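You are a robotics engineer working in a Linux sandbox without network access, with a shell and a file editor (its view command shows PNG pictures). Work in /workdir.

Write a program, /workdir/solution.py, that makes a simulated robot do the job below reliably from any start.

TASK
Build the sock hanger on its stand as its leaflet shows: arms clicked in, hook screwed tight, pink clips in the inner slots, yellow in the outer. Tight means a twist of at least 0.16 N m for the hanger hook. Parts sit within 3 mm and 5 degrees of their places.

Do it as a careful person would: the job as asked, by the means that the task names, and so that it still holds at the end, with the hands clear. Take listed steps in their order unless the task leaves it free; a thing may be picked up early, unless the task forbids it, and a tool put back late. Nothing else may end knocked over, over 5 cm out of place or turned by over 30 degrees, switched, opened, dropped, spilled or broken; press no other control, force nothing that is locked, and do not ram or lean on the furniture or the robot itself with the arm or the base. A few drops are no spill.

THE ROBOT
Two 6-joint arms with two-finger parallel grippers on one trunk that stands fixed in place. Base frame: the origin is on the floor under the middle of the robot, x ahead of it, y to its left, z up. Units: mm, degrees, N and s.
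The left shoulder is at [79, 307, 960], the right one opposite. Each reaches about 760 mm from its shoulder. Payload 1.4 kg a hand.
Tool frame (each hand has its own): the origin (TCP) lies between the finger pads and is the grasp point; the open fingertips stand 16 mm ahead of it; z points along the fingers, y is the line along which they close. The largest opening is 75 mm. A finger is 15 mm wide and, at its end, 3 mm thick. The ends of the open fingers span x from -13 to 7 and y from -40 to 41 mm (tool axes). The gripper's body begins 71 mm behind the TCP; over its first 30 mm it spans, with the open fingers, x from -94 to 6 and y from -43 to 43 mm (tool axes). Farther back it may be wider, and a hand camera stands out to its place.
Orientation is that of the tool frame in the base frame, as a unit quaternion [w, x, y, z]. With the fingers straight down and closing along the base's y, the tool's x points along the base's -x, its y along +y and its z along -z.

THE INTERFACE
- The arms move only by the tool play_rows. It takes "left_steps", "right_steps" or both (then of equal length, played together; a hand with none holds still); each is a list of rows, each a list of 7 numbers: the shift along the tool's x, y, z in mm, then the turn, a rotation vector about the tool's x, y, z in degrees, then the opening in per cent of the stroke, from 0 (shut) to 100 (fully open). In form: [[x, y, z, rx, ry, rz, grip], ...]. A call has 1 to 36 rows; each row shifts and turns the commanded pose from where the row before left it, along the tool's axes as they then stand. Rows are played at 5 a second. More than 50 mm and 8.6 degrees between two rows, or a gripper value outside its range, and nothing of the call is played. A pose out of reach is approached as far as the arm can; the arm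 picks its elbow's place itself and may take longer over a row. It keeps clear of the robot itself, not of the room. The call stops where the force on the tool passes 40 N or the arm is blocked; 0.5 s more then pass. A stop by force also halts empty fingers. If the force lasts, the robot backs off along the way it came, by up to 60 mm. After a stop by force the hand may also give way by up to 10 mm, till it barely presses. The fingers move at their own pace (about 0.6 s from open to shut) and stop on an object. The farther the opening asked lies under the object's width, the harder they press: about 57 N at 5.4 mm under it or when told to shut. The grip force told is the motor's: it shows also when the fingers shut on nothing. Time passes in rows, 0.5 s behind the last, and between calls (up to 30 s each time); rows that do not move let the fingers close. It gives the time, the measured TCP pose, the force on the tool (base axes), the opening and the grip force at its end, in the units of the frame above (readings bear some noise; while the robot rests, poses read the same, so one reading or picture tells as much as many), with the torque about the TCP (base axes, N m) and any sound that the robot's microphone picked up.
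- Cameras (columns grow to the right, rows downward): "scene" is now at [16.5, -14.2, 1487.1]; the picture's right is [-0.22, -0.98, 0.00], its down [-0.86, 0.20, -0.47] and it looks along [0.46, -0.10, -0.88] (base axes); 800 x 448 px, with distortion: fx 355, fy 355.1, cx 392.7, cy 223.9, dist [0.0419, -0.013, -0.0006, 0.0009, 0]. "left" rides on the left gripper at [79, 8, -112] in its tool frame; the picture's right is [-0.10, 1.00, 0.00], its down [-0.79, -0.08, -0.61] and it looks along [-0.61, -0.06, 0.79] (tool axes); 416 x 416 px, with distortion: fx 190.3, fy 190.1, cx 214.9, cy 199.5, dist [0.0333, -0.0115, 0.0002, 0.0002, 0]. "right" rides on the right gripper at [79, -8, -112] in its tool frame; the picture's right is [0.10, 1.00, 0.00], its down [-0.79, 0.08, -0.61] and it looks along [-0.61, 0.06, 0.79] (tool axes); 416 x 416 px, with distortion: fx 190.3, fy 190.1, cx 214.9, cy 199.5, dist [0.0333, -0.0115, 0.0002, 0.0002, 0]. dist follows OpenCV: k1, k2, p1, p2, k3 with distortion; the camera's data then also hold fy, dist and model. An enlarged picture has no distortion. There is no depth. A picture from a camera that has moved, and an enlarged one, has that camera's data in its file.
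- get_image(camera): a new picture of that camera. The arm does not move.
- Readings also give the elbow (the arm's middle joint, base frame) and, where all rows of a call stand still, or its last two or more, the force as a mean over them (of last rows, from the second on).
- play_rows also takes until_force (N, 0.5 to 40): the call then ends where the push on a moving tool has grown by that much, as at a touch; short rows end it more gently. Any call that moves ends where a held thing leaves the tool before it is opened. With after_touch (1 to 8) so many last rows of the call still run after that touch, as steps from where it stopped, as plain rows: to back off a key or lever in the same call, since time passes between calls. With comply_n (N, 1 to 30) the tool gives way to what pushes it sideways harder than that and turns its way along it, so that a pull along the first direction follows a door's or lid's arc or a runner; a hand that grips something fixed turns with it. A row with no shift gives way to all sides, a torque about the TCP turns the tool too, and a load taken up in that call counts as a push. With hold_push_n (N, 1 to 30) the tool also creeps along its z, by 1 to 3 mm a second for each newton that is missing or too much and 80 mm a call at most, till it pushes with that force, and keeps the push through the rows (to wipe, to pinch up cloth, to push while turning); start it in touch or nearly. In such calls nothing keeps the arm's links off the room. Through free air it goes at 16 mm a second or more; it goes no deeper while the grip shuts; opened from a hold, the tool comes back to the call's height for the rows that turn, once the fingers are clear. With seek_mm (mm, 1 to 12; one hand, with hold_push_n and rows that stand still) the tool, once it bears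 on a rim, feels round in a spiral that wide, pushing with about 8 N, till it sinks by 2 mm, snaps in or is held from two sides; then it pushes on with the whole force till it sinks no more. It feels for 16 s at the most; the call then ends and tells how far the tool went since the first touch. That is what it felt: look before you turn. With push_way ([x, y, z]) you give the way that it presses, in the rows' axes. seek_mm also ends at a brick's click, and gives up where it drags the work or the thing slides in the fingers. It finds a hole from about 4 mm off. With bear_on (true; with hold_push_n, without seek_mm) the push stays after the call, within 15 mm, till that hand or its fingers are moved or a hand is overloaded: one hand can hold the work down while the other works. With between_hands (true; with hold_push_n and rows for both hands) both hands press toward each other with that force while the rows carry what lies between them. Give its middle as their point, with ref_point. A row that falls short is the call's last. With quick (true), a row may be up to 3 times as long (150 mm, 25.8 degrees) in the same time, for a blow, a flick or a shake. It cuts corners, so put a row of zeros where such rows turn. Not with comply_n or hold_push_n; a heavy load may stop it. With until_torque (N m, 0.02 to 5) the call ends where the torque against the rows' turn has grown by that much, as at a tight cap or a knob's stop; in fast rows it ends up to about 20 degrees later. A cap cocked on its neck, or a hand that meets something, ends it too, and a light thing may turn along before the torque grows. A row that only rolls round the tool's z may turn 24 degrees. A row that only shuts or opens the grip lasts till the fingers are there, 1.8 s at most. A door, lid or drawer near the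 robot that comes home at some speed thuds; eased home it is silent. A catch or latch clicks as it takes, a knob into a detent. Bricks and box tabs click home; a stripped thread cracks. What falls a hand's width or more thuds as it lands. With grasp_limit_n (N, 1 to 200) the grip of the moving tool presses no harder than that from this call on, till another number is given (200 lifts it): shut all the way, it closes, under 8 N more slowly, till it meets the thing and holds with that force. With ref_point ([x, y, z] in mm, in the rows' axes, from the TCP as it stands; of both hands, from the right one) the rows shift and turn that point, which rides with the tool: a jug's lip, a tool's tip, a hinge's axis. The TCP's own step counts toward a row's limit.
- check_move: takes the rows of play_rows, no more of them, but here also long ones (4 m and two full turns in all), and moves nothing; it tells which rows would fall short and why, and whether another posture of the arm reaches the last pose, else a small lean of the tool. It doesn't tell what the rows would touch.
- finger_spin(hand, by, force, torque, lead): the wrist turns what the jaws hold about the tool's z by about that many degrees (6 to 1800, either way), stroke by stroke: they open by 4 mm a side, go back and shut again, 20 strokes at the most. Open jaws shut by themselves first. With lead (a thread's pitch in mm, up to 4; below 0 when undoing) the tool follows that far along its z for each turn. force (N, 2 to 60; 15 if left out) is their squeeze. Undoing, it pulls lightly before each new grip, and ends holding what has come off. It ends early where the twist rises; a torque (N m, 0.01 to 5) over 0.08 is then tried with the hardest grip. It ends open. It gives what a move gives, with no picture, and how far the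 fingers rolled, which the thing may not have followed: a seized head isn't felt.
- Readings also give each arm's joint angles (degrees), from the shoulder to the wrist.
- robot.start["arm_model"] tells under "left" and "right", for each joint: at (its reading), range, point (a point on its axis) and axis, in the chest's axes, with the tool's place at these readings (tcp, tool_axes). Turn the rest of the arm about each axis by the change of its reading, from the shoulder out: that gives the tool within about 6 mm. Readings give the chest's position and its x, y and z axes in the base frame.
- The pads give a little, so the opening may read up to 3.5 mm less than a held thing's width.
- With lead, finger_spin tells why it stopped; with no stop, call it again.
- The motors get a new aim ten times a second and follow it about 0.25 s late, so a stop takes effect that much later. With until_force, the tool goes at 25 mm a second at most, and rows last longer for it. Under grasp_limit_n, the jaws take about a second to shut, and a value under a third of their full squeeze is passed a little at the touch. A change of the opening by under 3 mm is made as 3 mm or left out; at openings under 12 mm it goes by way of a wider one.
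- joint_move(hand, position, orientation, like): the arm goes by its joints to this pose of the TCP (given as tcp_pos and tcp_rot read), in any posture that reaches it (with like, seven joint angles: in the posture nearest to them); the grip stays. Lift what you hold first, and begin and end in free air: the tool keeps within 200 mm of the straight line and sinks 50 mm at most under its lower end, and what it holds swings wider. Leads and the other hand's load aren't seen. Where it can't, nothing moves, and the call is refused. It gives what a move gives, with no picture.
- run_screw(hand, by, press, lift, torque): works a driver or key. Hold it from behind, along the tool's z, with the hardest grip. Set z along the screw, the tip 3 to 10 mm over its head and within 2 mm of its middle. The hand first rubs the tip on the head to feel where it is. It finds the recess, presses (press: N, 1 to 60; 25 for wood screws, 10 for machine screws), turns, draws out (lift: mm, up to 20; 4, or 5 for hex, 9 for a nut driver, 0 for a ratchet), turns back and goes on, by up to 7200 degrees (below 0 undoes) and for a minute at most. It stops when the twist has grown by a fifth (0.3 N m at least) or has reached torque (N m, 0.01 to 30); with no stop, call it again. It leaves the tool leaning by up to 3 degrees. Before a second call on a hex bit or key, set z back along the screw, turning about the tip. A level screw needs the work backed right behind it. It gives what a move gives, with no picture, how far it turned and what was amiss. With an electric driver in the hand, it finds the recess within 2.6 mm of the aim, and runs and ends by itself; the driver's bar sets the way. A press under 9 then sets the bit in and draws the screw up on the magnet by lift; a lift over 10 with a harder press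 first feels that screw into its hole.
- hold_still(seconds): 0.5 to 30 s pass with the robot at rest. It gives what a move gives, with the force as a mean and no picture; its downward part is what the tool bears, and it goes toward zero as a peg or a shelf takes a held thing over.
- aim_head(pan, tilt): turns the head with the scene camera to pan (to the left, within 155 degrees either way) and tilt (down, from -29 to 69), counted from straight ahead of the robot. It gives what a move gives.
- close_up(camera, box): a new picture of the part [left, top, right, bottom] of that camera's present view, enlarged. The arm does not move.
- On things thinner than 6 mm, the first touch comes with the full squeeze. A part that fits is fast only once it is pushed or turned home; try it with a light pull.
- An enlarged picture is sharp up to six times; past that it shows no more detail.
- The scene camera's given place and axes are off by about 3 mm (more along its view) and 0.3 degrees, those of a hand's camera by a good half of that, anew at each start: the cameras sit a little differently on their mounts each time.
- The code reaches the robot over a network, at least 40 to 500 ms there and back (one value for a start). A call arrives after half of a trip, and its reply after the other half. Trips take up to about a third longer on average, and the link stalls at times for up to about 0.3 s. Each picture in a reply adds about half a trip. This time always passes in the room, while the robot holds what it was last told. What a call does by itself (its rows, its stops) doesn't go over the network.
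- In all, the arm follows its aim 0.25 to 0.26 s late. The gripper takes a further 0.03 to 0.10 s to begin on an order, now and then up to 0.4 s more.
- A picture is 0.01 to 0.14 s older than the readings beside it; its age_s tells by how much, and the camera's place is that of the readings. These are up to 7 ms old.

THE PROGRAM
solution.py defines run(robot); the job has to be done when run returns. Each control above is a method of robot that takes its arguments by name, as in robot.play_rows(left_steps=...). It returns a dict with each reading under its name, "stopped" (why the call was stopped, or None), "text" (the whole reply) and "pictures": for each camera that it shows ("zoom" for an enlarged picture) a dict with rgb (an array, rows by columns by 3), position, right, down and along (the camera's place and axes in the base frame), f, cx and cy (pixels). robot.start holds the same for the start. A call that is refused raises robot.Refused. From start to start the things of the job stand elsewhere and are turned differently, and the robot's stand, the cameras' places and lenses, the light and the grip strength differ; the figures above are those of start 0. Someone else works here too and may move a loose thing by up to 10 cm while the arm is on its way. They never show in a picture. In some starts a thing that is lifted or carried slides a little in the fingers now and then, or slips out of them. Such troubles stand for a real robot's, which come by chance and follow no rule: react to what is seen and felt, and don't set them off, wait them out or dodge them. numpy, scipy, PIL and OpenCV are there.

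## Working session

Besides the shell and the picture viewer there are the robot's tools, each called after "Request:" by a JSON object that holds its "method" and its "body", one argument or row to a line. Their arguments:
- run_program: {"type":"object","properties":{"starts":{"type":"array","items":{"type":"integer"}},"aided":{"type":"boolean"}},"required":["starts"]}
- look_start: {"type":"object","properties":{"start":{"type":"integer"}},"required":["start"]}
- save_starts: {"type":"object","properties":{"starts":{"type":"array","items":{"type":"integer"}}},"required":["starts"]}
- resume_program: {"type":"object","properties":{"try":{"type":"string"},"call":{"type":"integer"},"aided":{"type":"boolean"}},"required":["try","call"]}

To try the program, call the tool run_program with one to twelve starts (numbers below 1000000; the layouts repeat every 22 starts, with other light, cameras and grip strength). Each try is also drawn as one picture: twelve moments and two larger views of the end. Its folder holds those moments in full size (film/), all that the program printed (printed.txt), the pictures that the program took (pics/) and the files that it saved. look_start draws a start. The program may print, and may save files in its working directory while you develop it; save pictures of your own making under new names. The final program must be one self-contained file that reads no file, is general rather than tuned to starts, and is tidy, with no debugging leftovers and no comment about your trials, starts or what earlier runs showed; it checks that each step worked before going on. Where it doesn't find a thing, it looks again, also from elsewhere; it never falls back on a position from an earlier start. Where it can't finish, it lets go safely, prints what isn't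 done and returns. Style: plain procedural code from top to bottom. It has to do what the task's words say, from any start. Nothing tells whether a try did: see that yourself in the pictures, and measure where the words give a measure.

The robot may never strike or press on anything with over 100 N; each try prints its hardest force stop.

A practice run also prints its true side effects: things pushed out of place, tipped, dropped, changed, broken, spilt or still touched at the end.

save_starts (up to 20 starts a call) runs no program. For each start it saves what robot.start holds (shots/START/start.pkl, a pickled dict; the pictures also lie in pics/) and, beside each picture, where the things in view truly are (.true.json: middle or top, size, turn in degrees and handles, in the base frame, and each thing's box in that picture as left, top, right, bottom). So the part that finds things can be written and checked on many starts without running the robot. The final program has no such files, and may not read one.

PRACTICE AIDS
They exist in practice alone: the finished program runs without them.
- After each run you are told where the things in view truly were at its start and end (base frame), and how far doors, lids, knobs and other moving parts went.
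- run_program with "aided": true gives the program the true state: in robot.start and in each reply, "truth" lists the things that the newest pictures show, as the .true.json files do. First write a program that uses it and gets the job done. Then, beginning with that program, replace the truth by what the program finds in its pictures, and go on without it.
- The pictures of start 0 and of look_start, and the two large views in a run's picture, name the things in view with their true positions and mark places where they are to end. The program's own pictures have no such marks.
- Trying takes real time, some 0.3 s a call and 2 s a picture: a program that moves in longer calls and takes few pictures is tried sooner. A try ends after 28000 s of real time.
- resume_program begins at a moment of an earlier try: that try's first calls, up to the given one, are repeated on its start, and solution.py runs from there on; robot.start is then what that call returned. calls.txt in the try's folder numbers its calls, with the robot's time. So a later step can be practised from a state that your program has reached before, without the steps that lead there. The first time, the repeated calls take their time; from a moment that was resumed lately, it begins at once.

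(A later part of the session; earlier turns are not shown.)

```bash
cd /workdir && for f in exp/common.py exp/s1.py exp/m2.py exp/m3.py exp/m5.py exp/m6.py exp/m8.py tools/dev.py tools/p7.py tools/lay.py; do echo "#### $f"; cat $f; done
```

```text
#### exp/common.py
import pickle,os,time
np.set_printoptions(precision=2,suppress=True,linewidth=170)
def extra(r):
    return [l for l in r['text'].split('\n') if l and not l.startswith(('left_','right_','clock','chest','head','left joints','right joints'))]
def show(h,tag='',T=None):
    r=now['reply'];W=where(h)
    print(tag,h[0],'t',r['clock'],W[:3,3],'' if T is None else np.r_[W[:3,3]-T[:3,3],rotvec(W@inv(T))],'F',force(h),r[h+'_ft_torque'],'op',opening(h),r[h+'_finger_force'],r['stopped'] or '',extra(r) or '')
def save(name):
    pickle.dump({k:v for k,v in now.items() if k!='robot'},open('/workdir/exp/'+name+'.pkl','wb'))
def load(robot,name):
    now.update(pickle.load(open('/workdir/exp/'+name+'.pkl','rb')));now.update(robot=robot,reply=robot.start)
shots=[]
def snap(cam,P,r,tag=''):
    C=eye_of(cam);pts=apply(inv(C),np.array(P,float)+np.vstack([np.eye(3),-np.eye(3)])*r)
    p=close_up(cam,pts,2);shots.append((tag,p,C,{h:(where(h),opening(h)) for h in HANDS},cam))
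    pickle.dump(shots,open('shots.pkl','wb'));return p
def draw(p,m,X,cover=(),scale=2,im=None,col=(255,0,0)):
    if im is None:im=cv2.resize(p['rgb'],None,fx=scale,fy=scale,interpolation=cv2.INTER_CUBIC)
    for u in in_sight(p,m,X,cover)[1]:
        cv2.circle(im,tuple(int(v) for v in((u+.5)*scale-.5)*16),12,col,-1,cv2.LINE_AA,4)
    return im
_sight=sight;_n=[0]
def sight(camera,shape,guesses,reach,give,cover=(),focus=None):
    f=_sight(camera,shape,guesses,reach,give,cover,focus);_n[0]+=1
    if 'picture' in f:
        im=draw(f['picture'],shape,f['view'],f['cover']);cv2.putText(im,f"{_n[0]} {f['share']:.2f} {f['count']}",(5,30),0,1,(0,255,0),2)
        cv2.imwrite(f'fit{_n[0]:03d}.jpg',im[:,:,::-1])
    print('   fit',_n[0],camera,round(f['share'],2),f['count'],between(guesses[0],f['frame']))
    return f
#### exp/s1.py
def run(robot):
    t=time.time();get_ready(robot);print('ready',round(time.time()-t),now['reply']['clock'],[len(v) for v in now['sights'].values()])
    t=time.time();P=panorama();print('pano',round(time.time()-t,1))
    pickle.dump(dict({k:v for k,v in now.items() if k!='robot'},pano=P),open('state.pkl','wb'))
    rng=np.random.default_rng(0);E=[]
    for h,T in(('left',tool_pose((500,100,930),-30,25)),('right',tool_pose((600,-40,940),40,50))):
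        move(h,T)
        for i in range(8):
            s=rng.choice([1.5,4,10]);N=nudged(T,np.r_[rng.normal(size=3)*s,rng.normal(size=3)*s*.15])
            move(h,N,pace=12);E.append(where(h)[:3,3]-N[:3,3])
        move(h,rest_pose(h))
    print('rms',np.sqrt(np.mean(np.square(E),0)))
#### exp/m2.py
def grip_on(F,x,z,hd,tilt):
    T=F@tool_pose((x,0,z),hd,tilt);return T@pose((-5.5 if tilt>0 else 6 if tilt<0 else 0,0,-16))
def run(robot):
    get_ready(robot);save('s7');h='left';hub=now['hub'];print(now['errors'],len(open('../../exp/m2.py').read()))
    for c,k,gx,tilt in(((402,273),-1,28,25),((370,237),0,34,25)):
        A=spin(-41,(*c,738))@pose((-75.5,1.5,-.35));G=grip_on(EYE,gx,1.5,0,tilt);now['width'][h]=28
        move(h,raised(A@G,120),raised(A@G,25));settle(h,raised(A@G,25))
        A=sight(h,ARM,[A],6,(4,4,3,1,1,3),focus=column(oblong(15,90,-12,9),-10,9))['frame']
        move(h,A@G,pace=10);settle(h,A@G);set_width(h,0);show(h,'grip',A@G)
        move(h,raised(A@G,40),pace=15);move(h,raised(A@G,140))
        held=inv(where(h))@sight(h,ARM,[where(h)@inv(G)],4,(3,.5,3,1,3,1),focus=column(oblong(15,60,-6,6),-10,9))['frame']
        P=hub@spin(60*k);T=P@inv(held);print('reserve',reserve(h,T))
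        move(h,raised(T,60),raised(T,16));settle(h,raised(T,16));show(h,'above',raised(T,16))
        for i in range(2):
            Af=sight(h,ARM,[where(h)@held],2,(1,.5,1,.5,1,.5),focus=column(oblong(15,60,-6,6),-10,9))['frame'];held=inv(where(h))@Af
            Hf=sight(h,HUB,[hub],4,(3,3,3,.5,.5,1),placed(ARM,Af)[1])['frame']
            T=Hf@spin(60*k)@inv(held);print('rel',between(Hf@spin(60*k),Af))
            settle(h,raised(T,14),.4)
        snap(h,hub[:3,3],40,'above')
        for i in range(13):
            play(h,[np.r_[where(h)[:3,:3].T@(0,0,-2.5),0,0,0],np.zeros(6)]);show(h,i,T)
            if i%4==3:snap(h,hub[:3,3],40,'down')
            if now['reply']['stopped'] or force(h)[2]>30:break
        play(h,[np.r_[where(h)[:3,:3].T@(0,0,4),0,0,0],np.zeros(6)]);show(h,'up',T)
        play(h,[np.r_[where(h)[:3,:3].T@(0,0,4),0,0,0],np.zeros(6)]);show(h,'up',T)
        set_width(h,18);show(h,'open',T)
        move(h,raised(T,40),pace=15)
        Hf=sight(h,HUB,[hub],4,(3,3,3,.5,.5,1),placed(ARM,P)[1])['frame'];Af=sight(h,ARM,[P],5,(3,3,3,2,2,2),placed(HUB,hub)[1])['frame'];print('seat',between(Hf@spin(60*k),Af))
        move(h,pose((-80,30,60))@T)
#### exp/m3.py
def run(robot):
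    load(robot,'s7');h='left';hub=now['hub'];now['width'][h]=0;T=where(h);P=hub@spin(-60)
    show(h,'start',T)
    for n in(15,20,25,30):
        play(h,[np.zeros(6)]*8,hold_push_n=n,push_way=[float(v) for v in where(h)[:3,:3].T@(0,0,-1)]);show(h,n,T)
        if 'click' in now['reply']['text']:break
    print(now['reply']['text'])
    for i in range(3):
        play(h,[np.r_[where(h)[:3,:3].T@(0,0,4),0,0,0],np.zeros(6)]);show(h,'up',T)
    set_width(h,18);show(h,'open',T)
    move(h,raised(T,40),pace=15)
    Hf=sight(h,HUB,[hub],4,(3,3,3,.5,.5,1),placed(ARM,P)[1])['frame'];Af=sight(h,ARM,[P],5,(3,3,3,2,2,2),placed(HUB,hub)[1])['frame'];print('seat',between(Hf@spin(-60),Af))
#### exp/m5.py
log=[]
def run(robot):
    load(robot,'s7');h='left';hub=now['hub'];now['width'][h]=70
    yaw=bearing(hub[:3,0])-52;z=16.5;tw=-3;total=0
    def tool(hd,z):return tool_pose(hub[:3,3]+(0,0,z+9),hd,35)@pose((0,0,-8))
    def state(tag):
        nonlocal tw,z
        Kg=spin(yaw,hub[:3,3]+(0,0,z))
        f=_sight(h,HUB,[hub@spin(tw+d) for d in(0,-5,5)],4,(3,3,3,2,2,5),placed(HOOK,Kg)[1]+placed(ARM,hub@spin(tw-60))[1]);Hf=f['frame']
        Kg=Hf@spin(yaw-bearing(Hf[:3,0]),(0,0,z))
        g=_sight(h,HOOK,[Kg,Kg@spin(10),Kg@spin(-10)],2,(.05,.05,3,.05,.05,8));Kf=g['frame'];tw=between(hub,Hf)[5];z=between(Hf,Kf)[2]
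        r=now['reply']
        print(tag,total,'hub %.2f'%f['share'],between(hub,Hf)[3:].round(1),'hook %.2f'%g['share'],between(Hf,Kf)[[2,5]].round(1),'hd %.0f'%bearing(-where(h)[:3,0]),force(h),r[h+'_ft_torque'][2],r['stopped'] or '',extra(r) or '')
        return bearing(Kf[:3,0])
    hd=-80
    for stroke in range(30):
        set_width(h,70,rest=3)
        top=max(a for a in range(-40,41,5) if abs(wrap(yaw-a,180))<=40)
        move(h,*[tool(a,z) for a in np.linspace(hd,top,12)[1:]]);settle(h,tool(top,z));hd=top
        set_width(h,0)
        while hd>-80:
            d=min(60,hd+80) if z>10.6 else 10
            move(h,*[tool(hd-d*j/10,z) for j in range(1,11)]);hd-=d;yaw-=d;total+=d
            yaw=state(stroke)
            if 'crack' in now['reply']['text'] or abs(tw)>14:break
        if abs(tw)>14 or 'crack' in now['reply']['text']:break
    set_width(h,70);state('end')
#### exp/m6.py
def run(robot):
    load(robot,'s7');hub=now['hub'];now['width']['left']=70
    T=where('left');move('left',nudged(T,[0,0,-60,0,0,0]),raised(nudged(T,[0,0,-60,0,0,0]),60),rest_pose('left'))
    h='right';P=hub@spin(-60+5)
    for c,x in(((424,-115),76),((441,-156),125)):
        C=spin(-68,(*c,801));now['width'][h]=30;tilt=52
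        G=tool_pose((0,0,3),68+12,tilt)@pose((-5.5,0,-16))
        move(h,raised(C@G,100),raised(C@G,30));settle(h,raised(C@G,30))
        C=sight(h,CLIP,[C],8,(4,4,3,2,2,5))['frame']
        move(h,C@G,pace=10);settle(h,C@G);C2=sight(h,CLIP,[C],3,(2,2,2,2,2,5))['frame'];set_width(h,0);show(h,'grip',C@G)
        move(h,raised(C@G,40),pace=10);show(h,'up');move(h,raised(C@G,100))
        held=inv(where(h))@sight(h,CLIP,[where(h)@inv(G)],4,(2,.5,2,1,4,5))['frame']
        def tool(P,y,z):return P@pose((x,y,9+z))@inv(held)
        print(reserve(h,tool(P,0,0)),reserve(h,tool(P,-30,85)),joints_for(h,tool(P,0,0)))
        move(h,tool(P,-30,85),tool(P,-30,5));settle(h,tool(P,-30,5))
        for y in(-20,-14):
            Cf=sight(h,CLIP,[where(h)@held],2,(1,.5,1,1,2,3))['frame'];held=inv(where(h))@Cf
            P=sight(h,ARM,[P,P@spin(3),P@spin(-3)],5,(3,3,3,1,1,3),placed(CLIP,Cf)[1],focus=column(oblong(45,136,-12,9),0,9))['frame']
            print('rel',between(P,Cf));settle(h,tool(P,y,5),.5)
        for y in(-10,-6,-3,0,1):
            move(h,tool(P,y,5),pace=4);show(h,y,tool(P,0,0))
        Cf=sight(h,CLIP,[where(h)@held],2,(1,.5,1,1,2,3),placed(ARM,P)[1])['frame']
        P=sight(h,ARM,[P,P@spin(3),P@spin(-3)],5,(3,3,3,1,1,3),placed(CLIP,Cf)[1],focus=column(oblong(45,136,-12,9),0,9))['frame'];print('rel',between(P,Cf))
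        move(h,tool(P,0,1.5),pace=3);show(h,'down',tool(P,0,0));set_width(h,26)
        move(h,tool(P,0,30),pace=10)
        Cf=sight(h,CLIP,[P@pose((x,0,9))],4,(2,2,2,3,3,8),placed(ARM,P)[1])['frame']
        P=sight(h,ARM,[P,P@spin(3),P@spin(-3)],5,(3,3,3,1,1,3),placed(CLIP,Cf)[1],focus=column(oblong(45,136,-12,9),0,9))['frame'];print('seat',between(P,Cf))
        snap(h,apply(P,(x,0,9)),20,'seat')
        move(h,tool(P,0,90))
#### exp/m8.py
def run(robot):
    load(robot,'s7');h='left';now['width'][h]=0;now['width']['right']=75
    move('right',rest_pose('right'))
    B=spin(-68,(514,-102,720))
    for y,d in((-40,50),(-75,60)):
        T=B@tool_pose((-55,y,12),25,40)@pose((0,0,-16));print(reserve(h,T))
        move(h,raised(T,150),raised(T,30),T);settle(h,T,1)
        for i in range(1,d//10+2):
            move(h,pose(B[:3,0]*10*i)@T,pace=5);show(h,i)
        move(h,pose(B[:3,0]*(10*i-20))@T,raised(pose(B[:3,0]*(10*i-20))@T,150))
        B=pose(B[:3,0]*45)@B
    move(h,rest_pose(h))
#### tools/dev.py
import glob,json,pickle,sys,time,os
for _f in sorted(glob.glob('/workdir/src/*.py')): exec(compile(open(_f).read(),_f,'exec'))
from PIL import Image
sys.path.insert(0,'/workdir/tools')
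from mont import mont
np.set_printoptions(precision=2,suppress=True,linewidth=170)
def loadpic(f):
    p=json.load(open(f.replace('.png','.json')))
    p['rgb']=cv2.imread(f)[:,:,::-1].copy()
    return p
def draw(p,m,X,cover=(),scale=2,im=None,col=(255,0,0)):
    if im is None:im=cv2.resize(p['rgb'],None,fx=scale,fy=scale,interpolation=cv2.INTER_CUBIC)
    for u in in_sight(p,m,X,cover)[1]:
        cv2.circle(im,tuple(int(v) for v in((u+.5)*scale-.5)*16),12,col,-1,cv2.LINE_AA,4)
    return im
def sheet(ims,n,scale=1,name='/tmp/a.png'):
    mont([Image.fromarray(i) if isinstance(i,np.ndarray) else i for i in ims],n,name,scale)
import inspect
def defaults(fn):return {k:v.default for k,v in inspect.signature(fn).parameters.items() if v.default is not inspect._empty}
_ns=[];_mode=[None,0]
def edge(start,end,first,second,curved=False):
    start,end=np.array(start,float),np.array(end,float);n=max(1,round(size(end-start)/1.2))
    if _mode[0]=='rec':_ns.append(n)
    if _mode[0]=='play':n=_ns[_mode[1]];_mode[1]+=1
    return [[*(start+(end-start)*(i+.5)/n),*unit(end-start),*first,*second,curved] for i in range(n)]
def bundle(fn,par,free,obs,Xs,spans,sig=None,psig=3):
    """obs: (picture, group, args, cover, pre) ; view = pre@Xs[group]"""
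    X0=list(Xs);par=dict(par);p0=dict(par);nf=len(free);D=np.zeros((len(Xs),6));sig=np.array(sig if sig is not None else [[10]*6]*len(Xs),float)
    for span in spans:
        cache={};A=[];b=[];w=[]
        for p,g,args,cover,pre in obs:
            if args not in cache:
                _ns.clear();_mode[0]='rec';m=fn(*args,**par);J=[]
                for k in free:
                    _mode[:]=['play',0];J.append((fn(*args,**{**par,k:par[k]+.01})[0][:,:3]-m[0][:,:3]))
                _mode[0]=None;cache[args]=m,J
            m,J=cache[args];X=pre@nudged(X0[g],D[g])
            rows,spots,nn=in_sight(p,m,X,cover)
            if len(rows)<5:continue
            off,wt=nearest_edges(p,spots,nn,span);P=m[0][rows,:3]
            a=np.zeros((len(rows),nf+6*len(Xs)))
            for i,j in enumerate(J):a[:,i]=((pixels(p,apply(X,P+j[rows]))-spots)*nn).sum(1)/.01
            for i,d in enumerate(np.eye(6)*.01):a[:,nf+6*g+i]=((pixels(p,apply(pre@nudged(X0[g],D[g]+d),P))-spots)*nn).sum(1)/.01
            A.append(a);b.append(off);w.append(wt)
        A=np.vstack(A);b=np.concatenate(b);w=np.concatenate(w);K=1/np.r_[[psig]*nf,sig.ravel()]**2;cur=np.r_[[par[k]-p0[k] for k in free],D.ravel()];c=np.zeros(len(K))
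        for k in range(10):
            t=.5*w/(1+((A@c-b)/(max(.5,span/4)*(3 if k<3 else 1)))**2)
            c=np.linalg.solve(A.T@(A*t[:,None])+np.diag(K),A.T@(t*b)-K*cur)
        for k,v in zip(free,c):par[k]+=v
        D+=c[nf:].reshape(-1,6)
    print({k:round(float(v),2) for k,v in par.items()},'share',np.mean((abs(A@c-b)<1)&(w>.15)).round(2))
    return par,[nudged(X,d) for X,d in zip(X0,D)],D
def state(s,run=None):
    f=sorted(glob.glob(f'/workdir/runs/{run or "*"}_start{s}/state.pkl'))[0 if run is None else -1]
    now.clear();now.update(pickle.load(open(f,'rb')));return now['pano']
#### tools/p7.py
t0=__import__('time').time()
exec(open('/workdir/tools/dev.py').read())
print('load',round(time.time()-t0,1),len(hand_points(30)[0]))
def prep(s):
    c=f'/tmp/sv{s}.pkl'
    if os.path.exists(c):now.clear();now.update(pickle.load(open(c,'rb')));return
    P=state(s);v=pixels(P,apply(inv(now['scene']),now['hub'][:3,3]))[0].astype(int)
    now['white']=np.percentile(P['rgb'][v[1]-40:v[1]+40,v[0]-40:v[0]+40].reshape(-1,3),85,axis=0).astype(np.float32)
    now.update(twist=0.0, built={}, things=[], seen=[], shunned=[], holding=None)
    globals().update(panorama=lambda:P,park=lambda h:0);survey()
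    pickle.dump({k:v for k,v in now.items() if k not in('pano',)},open(c,'wb'))
def desc(T):return '%.0f/%.0f'%(bearing(T[:3,1])-90,np.degrees(np.arctan2(-T[2,0],-T[2,2])))
if __name__=='__main__':
  for s in map(int,sys.argv[2:]):
    prep(s);print('=== layout',s,now['hub'][:2,3],len(now['things']));t0=time.time()
    for kind in COUNTS:
        for n in range(20):
            if not open_goals(kind):break
            try:thing,hand,G,stop,slant=choose(kind)
            except Trouble as e:print('TROUBLE',e);break
            final='bound' not in stop;L=now.pop('log')
            if not final or max(L)>4 or kind=='hook':print(L,kind,thing['site'],frame_of(thing)[:2,3].round(0),hand[0],desc(frame_of(thing)@G),'->',stop.get('name',stop['frame'][:2,3].round(0)),desc(stop['frame']@G),slant or '','' if final else 'VIA')
            now['things']=[t for t in now['things'] if t is not thing]
            if final:now['built'][stop['name']]=stop
            else:now['things'].append(stop)
        if kind==sys.argv[1]:break
    print(round(time.time()-t0),'s')
#### tools/lay.py
exec(open('/workdir/tools/dev.py').read())
H=pickle.load(open('tools/hubs.pkl','rb'))
def truth(s):
    out=[]
    for f in glob.glob(f'shots/{s}/pics/*.true.json'):
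        for t in json.load(open(f))['things']:
            if not any(t['name']==o['name'] and t['centre']==o['centre'] for o in out):out.append(t)
    return out
def layout(s):
    T=truth(s);e=np.array([16,-14,1487.]);hub=e+(H[s]-e)*(1487-809.5)/(1487-815)
    hub=spin({1:15,7:15,10:45,12:45}.get(s,30),hub)
    C=[t for t in T if 'clip' in t['name']];yaw=C[0]['yaw'];P=np.array([t['centre'] for t in C]);L=apply(spin(-yaw),P)
    pts=[(x,y) for x in(L[:,0].min(),L[:,0].max()) for y in L[:,1].min()+44*np.arange(6)]
    block=spin(yaw,apply(spin(yaw),(*np.mean(pts,0),720)))
    return hub,block,T
if __name__=='__main__':
  for s in range(22):
    hub,block,T=layout(s);clips=apply(block,[(x,y,0) for x in(-22,22) for y in np.arange(-110,111,44)])
    best=[];leg=[]
    for k in range(6):
        A=hub@spin(60*k);l=apply(inv(A),clips);best.append(np.hypot(np.clip(l[:,0]-136,0,None)+np.clip(-l[:,0],0,None),np.clip(abs(l[:,1]+1.5)-10.5,0,None)).min()-6.5)
        for x in(76,125):
            b=apply(inv(block),apply(A,(x,0,0)));leg.append(max(abs(b[0])-44,abs(b[1])-132))
    print(s,hub[:2,3].round(0),'nearest clip',np.hypot(*(clips-hub[:3,3])[:,:2].T).min().round(0),'bar-head gap',np.sort(best)[:2].round(0),'slot-block',np.sort(leg)[:3].round(0),len([t for t in T if 'clip' in t['name']]),[(t['centre'],t['yaw'],t['tilt'],t['size']) for t in T if 'hook' in t['name']])
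```

View /workdir/start0/pics/000_scene.png

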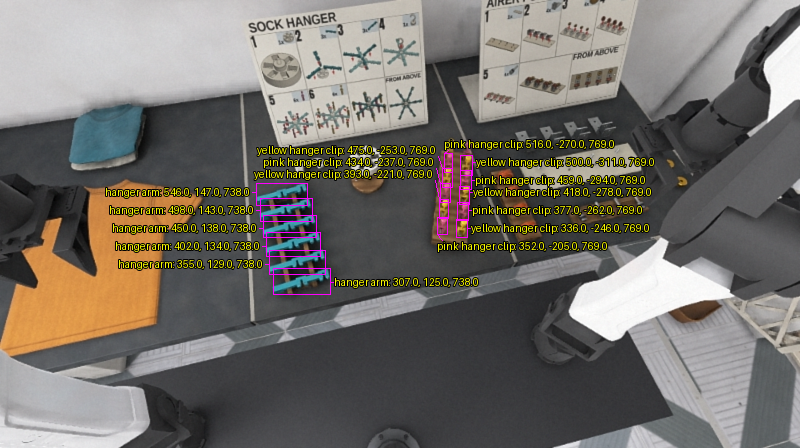

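```bash
cd /workdir && ls runs | tail -60 | tr '\n' ' '; cat exp/m4.py; grep -l "snap" runs/*/printed.txt
```

```text
002_start1 004_start0 005_start0 006_start0 007_start0 008_start0 009_start0 010_start0 011_start0 011_start2 012_start12 012_start13 012_start18 012_start21 012_start5 012_start7 013_start7 014_start7 015_start7 016_start7 017_start7 018_start7 019_start7 020_start7 021_start3 021_start7 022_start3 023_start7 024_start7 025_start0 025_start1 025_start10 025_start2 025_start3 025_start4 025_start5 025_start6 025_start7 025_start8 025_start9 def down(h):return [float(v) for v in where(h)[:3,:3].T@(0,0,-1)]
def state(h,hub,K,tag):
    Hf=sight(h,HUB,[hub,hub@spin(-5),hub@spin(-10)],4,(3,3,3,2,2,5),placed(HOOK,K)[1]+placed(ARM,hub@spin(-60))[1])['frame'];Kf=sight(h,HOOK,[K,K@spin(10),K@spin(-10)],5,(3,3,3,3,3,8))['frame']
    print(tag,'hub',between(hub,Hf),'hook',between(Hf,Kf));return Kf
def run(robot):
    load(robot,'s7');h='left';hub=now['hub'];now['width'][h]=55
    K=spin(102.5,(456,146,720));tilt=35
    T=tool_pose(K[:3,3]+(0,0,11.5),-50,tilt)@pose((0,0,-8))
    move(h,pose((-100,50,60))@where(h),raised(T,100),raised(T,40));settle(h,raised(T,40))
    K=sight(h,HOOK,[K],6,(4,4,2,.5,.5,5))['frame']
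    T=tool_pose(K[:3,3]+(0,0,11.5),-50,tilt)@pose((0,0,-8))
    move(h,T,pace=12);settle(h,T);set_width(h,0);show(h,'grip',T);G=inv(T)@K
    move(h,raised(T,30),pace=12);move(h,raised(T,140))
    G=inv(where(h))@sight(h,HOOK,[where(h)@G],3,(2,1,2,2,2,3))['frame']
    def tool_for(H,z,hd):
        T=H@pose((0,0,z))@inv(G);return H@spin(hd-bearing(-T[:3,0]))@inv(H)@T
    T=tool_for(hub,26,25);print([reserve(h,tool_for(hub,20,a)) for a in range(-90,50,10)])
    move(h,raised(T,20),T);settle(h,T)
    for i in range(2):
        Kf=sight(h,HOOK,[where(h)@G],2,(1,1,1,1,1,2))['frame'];G=inv(where(h))@Kf
        Hf=sight(h,HUB,[hub],4,(3,3,3,.5,.5,1),placed(HOOK,Kf)[1])['frame'];print('rel',between(Hf,Kf))
        settle(h,tool_for(Hf,24,25),.4)
    for i in range(8):
        play(h,[np.r_[np.array(down(h))*2,0,0,0],np.zeros(6)]);show(h,i,tool_for(Hf,0,25))
        if force(h)[2]>6:break
    state(h,hub,where(h)@G,'on')
    for a in(5,-15,-35,-55,-75):
        A=where(h);c=spin(0,(A@G)[:3,3]);move(h,*[c@spin(-5*j)@inv(c)@A for j in range(1,5)],hold_push_n=4,push_way=down(h));show(h,a,tool_for(Hf,0,a))
    K=state(h,hub,where(h)@G,'turned')
    set_width(h,60);K=state(h,hub,K,'open')
    pickle.dump((K,G),open('/workdir/exp/k.pkl','wb'))
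runs/015_start7/printed.txt
```

```bash
cd /workdir && for r in 014 015 016 017; do echo "## $r"; head -c 3500 runs/${r}_start7/printed.txt; done; ls runs/017_start7
```

```text
## 014
{'left': array([ 0.43,  0.51, -0.42,  3.1 ,  0.9 , -2.56,  9.31, -3.85, -4.24, -0.02, -0.98,  0.05, -0.08, -0.14]), 'right': array([-0.88,  1.34, -1.41,  4.37, -0.47, -1.29,  7.67, -1.52, -2.85, -0.04, -0.78, -0.1 ,  0.11, -0.01])} 2089
   fit 1 left 0.9 298 [ 0.24 -1.7  -0.49  0.39 -0.22 -0.5 ]
grip l t 69.5 [364.62 305.14 755.62] [ 0.04  0.34  0.04 -0.02 -0.15  0.06] F [ 0.5 -0.7  0.4] [-0.05, 0.04, 0.02] op 10.7 52.1  
   fit 2 left 0.89 85 [ 1.53 -0.29 -0.57 -0.43  0.46 -0.06]
reserve 47.13070875098881
above l t 80.3 [562.63  73.98 844.85] [-0.16 -0.83  0.26 -0.03 -0.17  0.06] F [-0.7  0.  -1.8] [-0.02, 0.01, -0.01] op 10.7 52.3  
   fit 3 left 0.81 85 [-0.03  0.1   0.01  0.25 -0.14 -0.  ]
   fit 4 left 0.94 582 [ 0.05 -1.24  0.56 -0.19 -0.16  0.02]
rel [-0.54  0.   15.65  0.3  -0.04  0.04]
   fit 5 left 0.85 85 [ 0.23 -0.03 -0.18  0.17 -0.11  0.04]
   fit 6 left 0.95 583 [-0.18 -1.38 -0.31 -0.1  -0.09 -0.04]
rel [-0.11 -0.35 14.03  0.29  0.04 -0.09]
0 l t 92.2 [564.12  72.49 842.  ] [ 1.24 -1.07 13.59  0.04  0.02 -0.03] F [-4.   1.2  0.2] [-0.01, 0.02, 0.01] op 10.7 52.4  
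1 l t 93.2 [563.33  73.   838.62] [ 0.46 -0.56 10.21 -0.05  0.18  0.04] F [ 1.4 -0.3  1.5] [0.01, 0.05, -0.01] op 10.7 52.3  
2 l t 94.2 [563.54  73.1  836.59] [ 0.67 -0.45  8.19 -0.09  0.07  0.05] F [ 3.1 -0.7  1.4] [0.01, 0.07, 0.03] op 10.7 52.3  
3 l t 95.2 [563.36  73.03 834.5 ] [ 0.48 -0.53  6.1   0.04  0.02 -0.03] F [-2.1  0.8  0.6] [-0.02, 0.02, 0.04] op 10.7 52.0  
4 l t 96.5 [563.37  72.06 832.69] [ 0.49 -1.5   4.29  0.05  0.02 -0.03] F [-0.7  0.4  1.8] [0.06, 0.03, 0.02] op 10.7 52.4  
5 l t 97.5 [563.38  72.17 829.81] [ 0.5  -1.39  1.4  -0.02  0.16 -0.06] F [-5.7  2.4  0.1] [0.01, 0.06, 0.04] op 10.7 52.0  
6 l t 98.5 [563.68  71.88 829.09] [ 0.8  -1.68  0.68  0.05  0.02 -0.03] F [ 0.1 -0.1  2.8] [0.04, 0.07, 0.01] op 10.7 51.6  
7 l t 99.5 [563.58  71.88 828.41] [ 0.71 -1.67  0.01  0.11  0.11 -0.15] F [ 1.7 -0.9  7.1] [0.13, 0.11, -0.01] op 10.7 52.1  
8 l t 100.6 [563.78  72.37 827.99] [ 0.9  -1.19 -0.41  0.04  0.02 -0.03] F [ 5.5 -0.7 10.4] [0.15, 0.26, 0.01] op 10.7 52.0  
9 l t 101.6 [563.59  71.89 827.29] [ 0.71 -1.67 -1.12  0.05  0.02 -0.03] F [ 3.1  0.1 11.6] [0.22, 0.26, 0.0] op 10.7 51.7  
10 l t 102.6 [563.69  72.09 826.27] [ 0.82 -1.47 -2.14  0.   -0.08 -0.02] F [-1.6  1.1 13.9] [0.19, 0.16, 0.0] op 10.7 52.1  
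11 l t 103.6 [563.41  72.08 825.56] [ 0.53 -1.47 -2.85 -0.09 -0.07 -0.19] F [ 1.1  0.  18.2] [0.2, 0.28, 0.0] op 10.7 51.9  
12 l t 104.8 [563.5   72.19 825.06] [ 0.63 -1.37 -3.35 -0.1  -0.04 -0.04] F [-7.8  3.5 18.8] [0.18, 0.19, 0.03] op 10.7 51.8  
up l t 105.8 [563.8   72.18 825.96] [ 0.92 -1.38 -2.45 -0.1  -0.04 -0.04] F [-9.6  4.7 12.5] [0.1, 0.05, 0.02] op 10.7 52.2  
up l t 106.8 [564.28  73.14 827.06] [ 1.4  -0.42 -1.34 -0.13 -0.03  0.07] F [-4.7  2.   8.8] [0.09, 0.02, 0.01] op 10.7 51.3  
open l t 108.2 [564.89  72.65 825.33] [ 2.01 -0.91 -3.08 -0.16 -0.16 -0.07] F [2.4 0.2 7.6] [0.1, 0.12, 0.04] op 17.8 0.6  
   fit 7 left 0.95 588 [ 0.54 -0.85  0.3  -0.18 -0.08  0.06]
   fit 8 left 0.9 289 [ 0.89 -0.23  1.64  0.57 -0.22  0.46]
seat [-0.11 -0.27  1.35  0.59 -0.02  0.39]
   fit 9 left 0.9 298 [-0.17 -1.49  0.02  0.29 -0.   -0.16]
grip l t 125.2 [336.65 265.52 756.38] [-0.45  0.15  0.38 -0.02  0.03 -0.05] F [1.6 0.2 0.2] [0.04, 0.01, 0.04] op 10.7 52.2  
   fit 10 left 0.9 86 [ 0.79 -0.04 -0.27  0.25 -0.12 -0.03]
reserve 39.76106035982217
above l t 136.1 [576.91  99.9  846.4 ] [ 1.14 -0.37  2.38 -0.17 -0.37  0.01] F [-4.3 ## 015
start l t 98.5 [563.68  71.88 828.99] [0. 0. 0. 0. 0. 0.] F [0.7 0.4 3.2] [0.06, 0.1, 0.05] op 10.7 52.1  
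15 l t 100.7 [563.41  71.59 825.95] [-0.27 -0.29 -3.04 -0.14 -0.09 -0.15] F [ 1.   1.2 16.4] [0.17, 0.28, 0.01] op 10.7 51.8  
20 l t 102.9 [563.51  71.6  824.65] [-0.17 -0.28 -4.34 -0.14 -0.09 -0.15] F [-2.7  1.7 21.4] [0.24, 0.31, 0.04] op 10.7 52.2  
25 l t 105.1 [562.82  71.92 822.58] [-0.86  0.04 -6.41 -0.1   0.04 -0.02] F [-3.9  3.7 25.8] [0.27, 0.26, 0.03] op 10.7 52.0  ['heard: snap']
30 l t 107.3 [562.23  72.04 818.42] [ -1.45   0.17 -10.57  -0.14   0.32   0.09] F [-6.5  3.9 29.9] [0.24, 0.22, 0.0] op 10.7 52.3  
clock: 107.3
left_tcp_pos: [563.9, 69.5, 826.1]
left_tcp_rot: [0.226, 0.352, 0.903, -0.102]
left_wrist_force: [-6.5, 3.9, 29.9]
left_mean force: [-7.24, 5.07, 28.56]
left_ft_torque: [0.24, 0.22, 0.0]
left_opening: 10.7
left_finger_force: 52.3
left_joint angles: [22.7, 55.1, 0.0, 60.5, 37.7, 79.2, -17.4]
left_elbow: [278.0, 209.0, 1110.8]
right_tcp_pos: [259.2, -484.4, 1012.1]
right_tcp_rot: [0.119, 0.088, 0.988, -0.034]
right_wrist_force: [0.6, -0.8, 0.2]
right_mean force: [-0.15, -0.01, 0.0]
right_ft_torque: [-0.03, 0.04, 0.0]
right_opening: 75.0
right_finger_force: 0.0
right_joint angles: [-41.0, -3.8, 0.0, 100.1, 70.3, 85.2, -30.2]
right_elbow: [62.0, -301.9, 1223.1]
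left joints allow a turn about the tool's z of: [100.0, -140.0]
chest position: [-0.7, 0.2, 960.1]
chest axes: [[1.0, 0.0, 0.0007], [0.0, 1.0, -0.0001], [-0.0007, 0.0001, 1.0]]
head pan, tilt: [0.1, 55.0]
up l t 108.3 [563.02  71.72 821.86] [-0.66 -0.16 -7.12 -0.23  0.09  0.07] F [-6.9  5.7 27. ] [0.12, 0.17, -0.02] op 10.7 52.0  
up l t 109.3 [563.21  72.   822.94] [-0.47  0.12 -6.04 -0.27 -0.01  0.08] F [-9.1  5.  22.3] [0.12, 0.11, -0.01] op 10.7 51.5  
up l t 110.3 [563.11  71.8  823.94] [-0.57 -0.08 -5.04 -0.27 -0.01  0.08] F [-10.5   6.6  17.8] [0.05, 0.07, -0.02] op 10.7 51.9  
open l t 111.7 [565.33  70.87 822.77] [ 1.65 -1.01 -6.22 -0.62 -0.64 -0.06] F [-7.4  5.2 13.8] [0.03, 0.13, -0.01] op 18.3 2.0  
   fit 1 left 0.95 587 [ 0.12 -1.38  0.07 -0.11 -0.1   0.5 ]
   fit 2 left 0.88 260 [ 1.21 -0.56  0.41  0.58 -0.11  0.73]
seat [-0.04  0.03  0.34  0.54  0.04  0.23]
## 016
   fit 1 left 0.82 300 [ 0.39  4.91 -0.05 -0.13  0.06  0.39]
grip l t 130.0 [446.87 148.87 737.9 ] [-1.3   0.04 -0.1   0.22  0.28 -0.23] F [-0.3  1.  -0.9] [0.01, -0.05, -0.01] op 36.8 52.3  
   fit 2 left 0.65 258 [-1.81 -0.71 -0.79  0.13  0.29  0.16]
[33.38715591589866, 44.363309650462426, 53.458243134606185, 60.71339161379121, 66.14957591050158, 69.80677481952293, 71.72968930333319, 71.94931102704501, 70.47238816896309, 67.28025191070958, 62.33683488699994, 55.60495199244624, 47.06315429249627, 36.68943597937068]
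   fit 3 left 0.66 260 [-0.15 -0.33 -0.29 -0.13 -0.24 -0.21]
   fit 4 left 0.89 551 [ 0.8   0.11  0.69 -0.11 -0.07  0.6 ]
rel [ -1.36   1.2   25.     1.18  -0.57 162.56]
   fit 5 left 0.69 259 [ 0.07  0.06  0.02  0.05 -0.06  0.1 ]
   fit 6 left 0.89 518 [ 1.09 -0.09  1.02 -0.13 -0.12  0.52]
rel [ -2.14   2.4   20.13   0.65  -0.3  162.68]
0 l t 152.9 [539.55  90.4  851.67] [-0.81  0.91 22.04  0.26  0.23  0.19] F [-0.5 -0.4  1.7] [0.0, 0.03, -0.01] op 36.8 52.1  
1 l t 153.9 [538.56  90.83 849.39] [-1.79  1.33 19.77  0.27  0.35  0.1 ] F [ 1.  -0.4  1.8] [-0.05, 0.04, 0.03] op 36.8 51.7  
2 l t 154.9 [538.58  90.35 847.05] [-1.77  0.85 17.43  0.16  0.21  0.16] F [ 1.9 -1.2  1.4] [0.03, 0.04, -0.04] op 36.8 52.3  
3 l t 156.0 [539.09  89.96 845.32] [-1.26  0.46 15.69  0.06  0.14  0.16] F [-3.3  2.   0.3] [0.03, 0.04, -0.01] op 36.8 52.5  
4 l t 157.0 [539.2   89.28 844.31] [-1.15 -0.22 14.69  0.09  0.19  0.03] F [0.1 0.2 3.6] [0.04, 0.21, 0.0] op 36.8 52.2  
5 l t 158.0 [539.92  90.55 843.84] [-0.43  1.05 14.21  0.49 -0.09  0.12] F [ 3.5 -3.2  5.3] [-0.01, 0.21, -0.04] op 36.8 52.0  
6 l t 159.0 [539.75  89.77 843.4 ] [-0.6   0.28 13.77  0.58 -0.33  0.02] F [ 1.7 -1.8  8.1] [-0.06, 0.25, -0.05] op 36.8 52.1  
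   fit 7 left 0.98 441 [ 0.53  0.25 -1.18 -0.08 -0.1   0.14]
   fit 8 left 0.72 255 [-2.14 -0.67 -0.22 -0.12  1.1  -0.38]
on hub [ 0.53  0.25 -1.18 -0.08 -0.1   0.14] hook [  2.48   0.25  15.85  -2.18  -0.65 162.73]
5 l t 161.2 [539.72  92.82 843.2 ] [-0.03  1.08 13.58  0.56 -0.79  0.79] F [ 2.1 -2.5  7.5] [-0.03, 0.09, 0.07] op 36.8 52.7  
-15 l t 162.8 [540.16  94.85 843.2 ] [ 0.2   0.8  13.59  0.07 -0.55  0.77] F [-2.8 -0.5  6. ] [0.04, -0.05, 0.08] op 36.8 51.7  
-35 l t 164.4 [540.8   96.75 843.06] [-0.14  0.6  13.45 -0.43 -0.51  0.23] F [-6.5  1.7  4.7] [0.1, -0.06, 0.05] op 36.8 51.9  
-55 l t 166.0 [542.33  98.14 843.05] [-0.24  0.34 13.43 -0.75 -0.22  0.24] F [-1.6  0.6  6.8] [0.23, -0.01, 0.06] op 36.8 51.8  
-75 l t 167.6 [544.31  98.37 842.92] [-0.37 -0.41 13.3  -0.84  0.29  0.08] F [-8.9  1.6  5.4] [0.11, -0.19, 0.07] op 36.8 51.8  
   fit 9 left 0.96 481 [ 0.05 -0.26 -1.34  0.01  0.56 -0.07]
   fit 10 left 0.7 258 [-2.82 -1.06 -0.73 -0.03  0.71 -1.  ]
turned hub [ 0.05 -0.26 -1.34  0.01  0.56 -0.07] hook [-0.04 -3.38 15.07 -1.32  0.93 62.39]
   fit 11 left 0.95 492 [ 0.56  0.4  -0.83 -0.16 -0.01 -0.27]
   fit 12 left 0.68 291 [ 0.85  0.18  0.93 -0.69  0.21 -0.09]
open hub [ 0.56  0.4  -0.83 -0.16 -0.01 -0.27] hook [-0.14 -3.24 15.45 -1.59  1.15 62.52]
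## 017
open hub 0.98 [-0.1  -1.12 -0.17 -0.06 -0.08 -0.65] hook 0.62 [16.69 64.09] hd 39.9 [ 1.2 -0.7  0.5] -0.02 69.7  
shut hub 0.95 [ 0.1   0.04  0.86 -0.32 -0.05 -0.67] hook 0.55 [15.53 65.81] hd 39.9 [-6.6  4.1  0.3] 0.0 36.3  
0 hub 0.95 [ 0.65  0.8  -0.04 -0.18 -0.31 -5.41] hook 0.60 [15.47 50.33] hd 20.3 [-5.5  2.8 -1.5] 0.08 36.3  
0 hub 0.94 [ 0.54  0.05  0.51  0.02 -0.05 -5.94] hook 0.58 [15.52 45.47] hd 15.0 [ 4.9 -3.8 -0.5] 0.11 36.3  
0 hub 0.96 [ 0.35  0.1   0.6  -0.4  -0.2  -5.7 ] hook 0.61 [15.4  40.34] hd 10.1 [ 6.1 -4.  -0.7] 0.07 36.3  
0 hub 0.97 [-0.29 -0.56  0.45 -0.34  0.09 -5.76] hook 0.61 [15.47 35.14] hd 5.1 [-2.3  1.9 -2.7] 0.08 36.3  
0 hub 0.97 [ 0.06 -0.56  0.86 -0.31 -0.02 -5.89] hook 0.64 [15.34 30.75] hd 0.1 [ 5.1 -2.1 -2.8] 0.1 36.3  
0 hub 0.97 [-0.3  -0.93  0.76 -0.5   0.06 -5.89] hook 0.63 [15.47 25.16] hd -4.9 [ 6.3 -2.4 -1.9] 0.12 36.3  
0 hub 0.95 [ 0.47 -0.22  3.37 -0.43  0.05 -5.72] hook 0.59 [15.36 19.9 ] hd -10.2 [ 8.3 -4.3 -0.9] 0.11 36.3  
0 hub 0.97 [-0.52 -0.42  2.34 -0.29 -0.35 -5.84] hook 0.59 [15.31 15.69] hd -14.7 [ 4.6 -1.7 -0.3] 0.1 36.3  
0 hub 0.95 [ 0.16 -0.01  1.63 -0.42  0.19 -5.94] hook 0.61 [15.32 10.4 ] hd -20.2 [ 0.2 -0.6  0.2] 0.08 36.3  
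0 hub 0.98 [-0.29 -0.5   1.03 -0.11 -0.06 -5.86] hook 0.58 [15.54  5.39] hd -24.9 [-3.3  0.6 -1.6] 0.1 36.3  
0 hub 0.96 [-0.42 -0.13  0.73 -0.13  0.09 -5.99] hook 0.59 [15.48  0.1 ] hd -30.2 [-3.4  0.5 -0.6] 0.11 36.3  
0 hub 0.95 [-0.03  0.37  0.64 -0.46  0.15 -5.71] hook 0.58 [15.12 -4.21] hd -34.9 [ 4.9 -1.5  1.1] 0.09 36.3  
0 hub 0.95 [ 0.14  0.43  0.72 -0.08  0.26 -5.66] hook 0.62 [15.29 -9.85] hd -39.9 [ 0.1 -0.1 -2. ] 0.06 36.3  
0 hub 0.97 [-0.37 -0.22  0.78 -0.12 -0.12 -5.83] hook 0.60 [ 15.36 -15.05] hd -45.4 [ 1.4 -1.3 -1.9] 0.1 36.3  
0 hub 0.99 [ 0.25  0.66  0.71 -0.51 -0.36 -5.37] hook 0.56 [ 15.21 -20.07] hd -50.2 [-3.5  0.6 -2.6] 0.09 36.3  
0 hub 0.97 [-0.83 -0.92  0.64 -0.15  0.49 -5.92] hook 0.59 [ 15.2  -24.78] hd -54.7 [-6.5  1.2 -2.7] 0.09 36.3  
0 hub 0.96 [-0.02  0.59  1.01 -0.54 -0.18 -5.54] hook 0.62 [ 15.2  -30.01] hd -60.3 [-4.4  0.8 -1.1] 0.09 36.3  
0 hub 0.96 [-0.39 -0.25  1.55 -0.3   0.08 -5.83] hook 0.59 [ 15.19 -34.55] hd -65.4 [ 2.3 -1.4 -1.1] 0.0 36.3  
0 hub 0.97 [ 0.07  0.64  1.28 -0.34  0.2  -5.7 ] hook 0.62 [ 15.12 -39.17] hd -69.5 [-6.2  0.2 -0.6] 0.05 36.3  
0 hub 0.96 [-0.18  0.24  0.89 -0.05  0.24 -5.69] hook 0.63 [ 15.01 -44.33] hd -75.2 [-6.7  0.1 -1.2] 0.11 36.3  
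0 hub 0.97 [-0.24  0.36  0.88 -0.4  -0.08 -5.52] hook 0.62 [ 14.94 -48.58] hd -80.0 [-5.7  0.5 -0.5] 0.09 36.3  
end hub 0.95 [ 0.27  0.3  -0.4  -0.21 -0.08 -2.85] hook 0.66 [ 15.59 -49.03] hd -78.9 [ 0.9 -0.6  1.1] 0.0 70.3  
calls.txt
film
film.png
log.pkl
pics
printed.txt
solution.py
```

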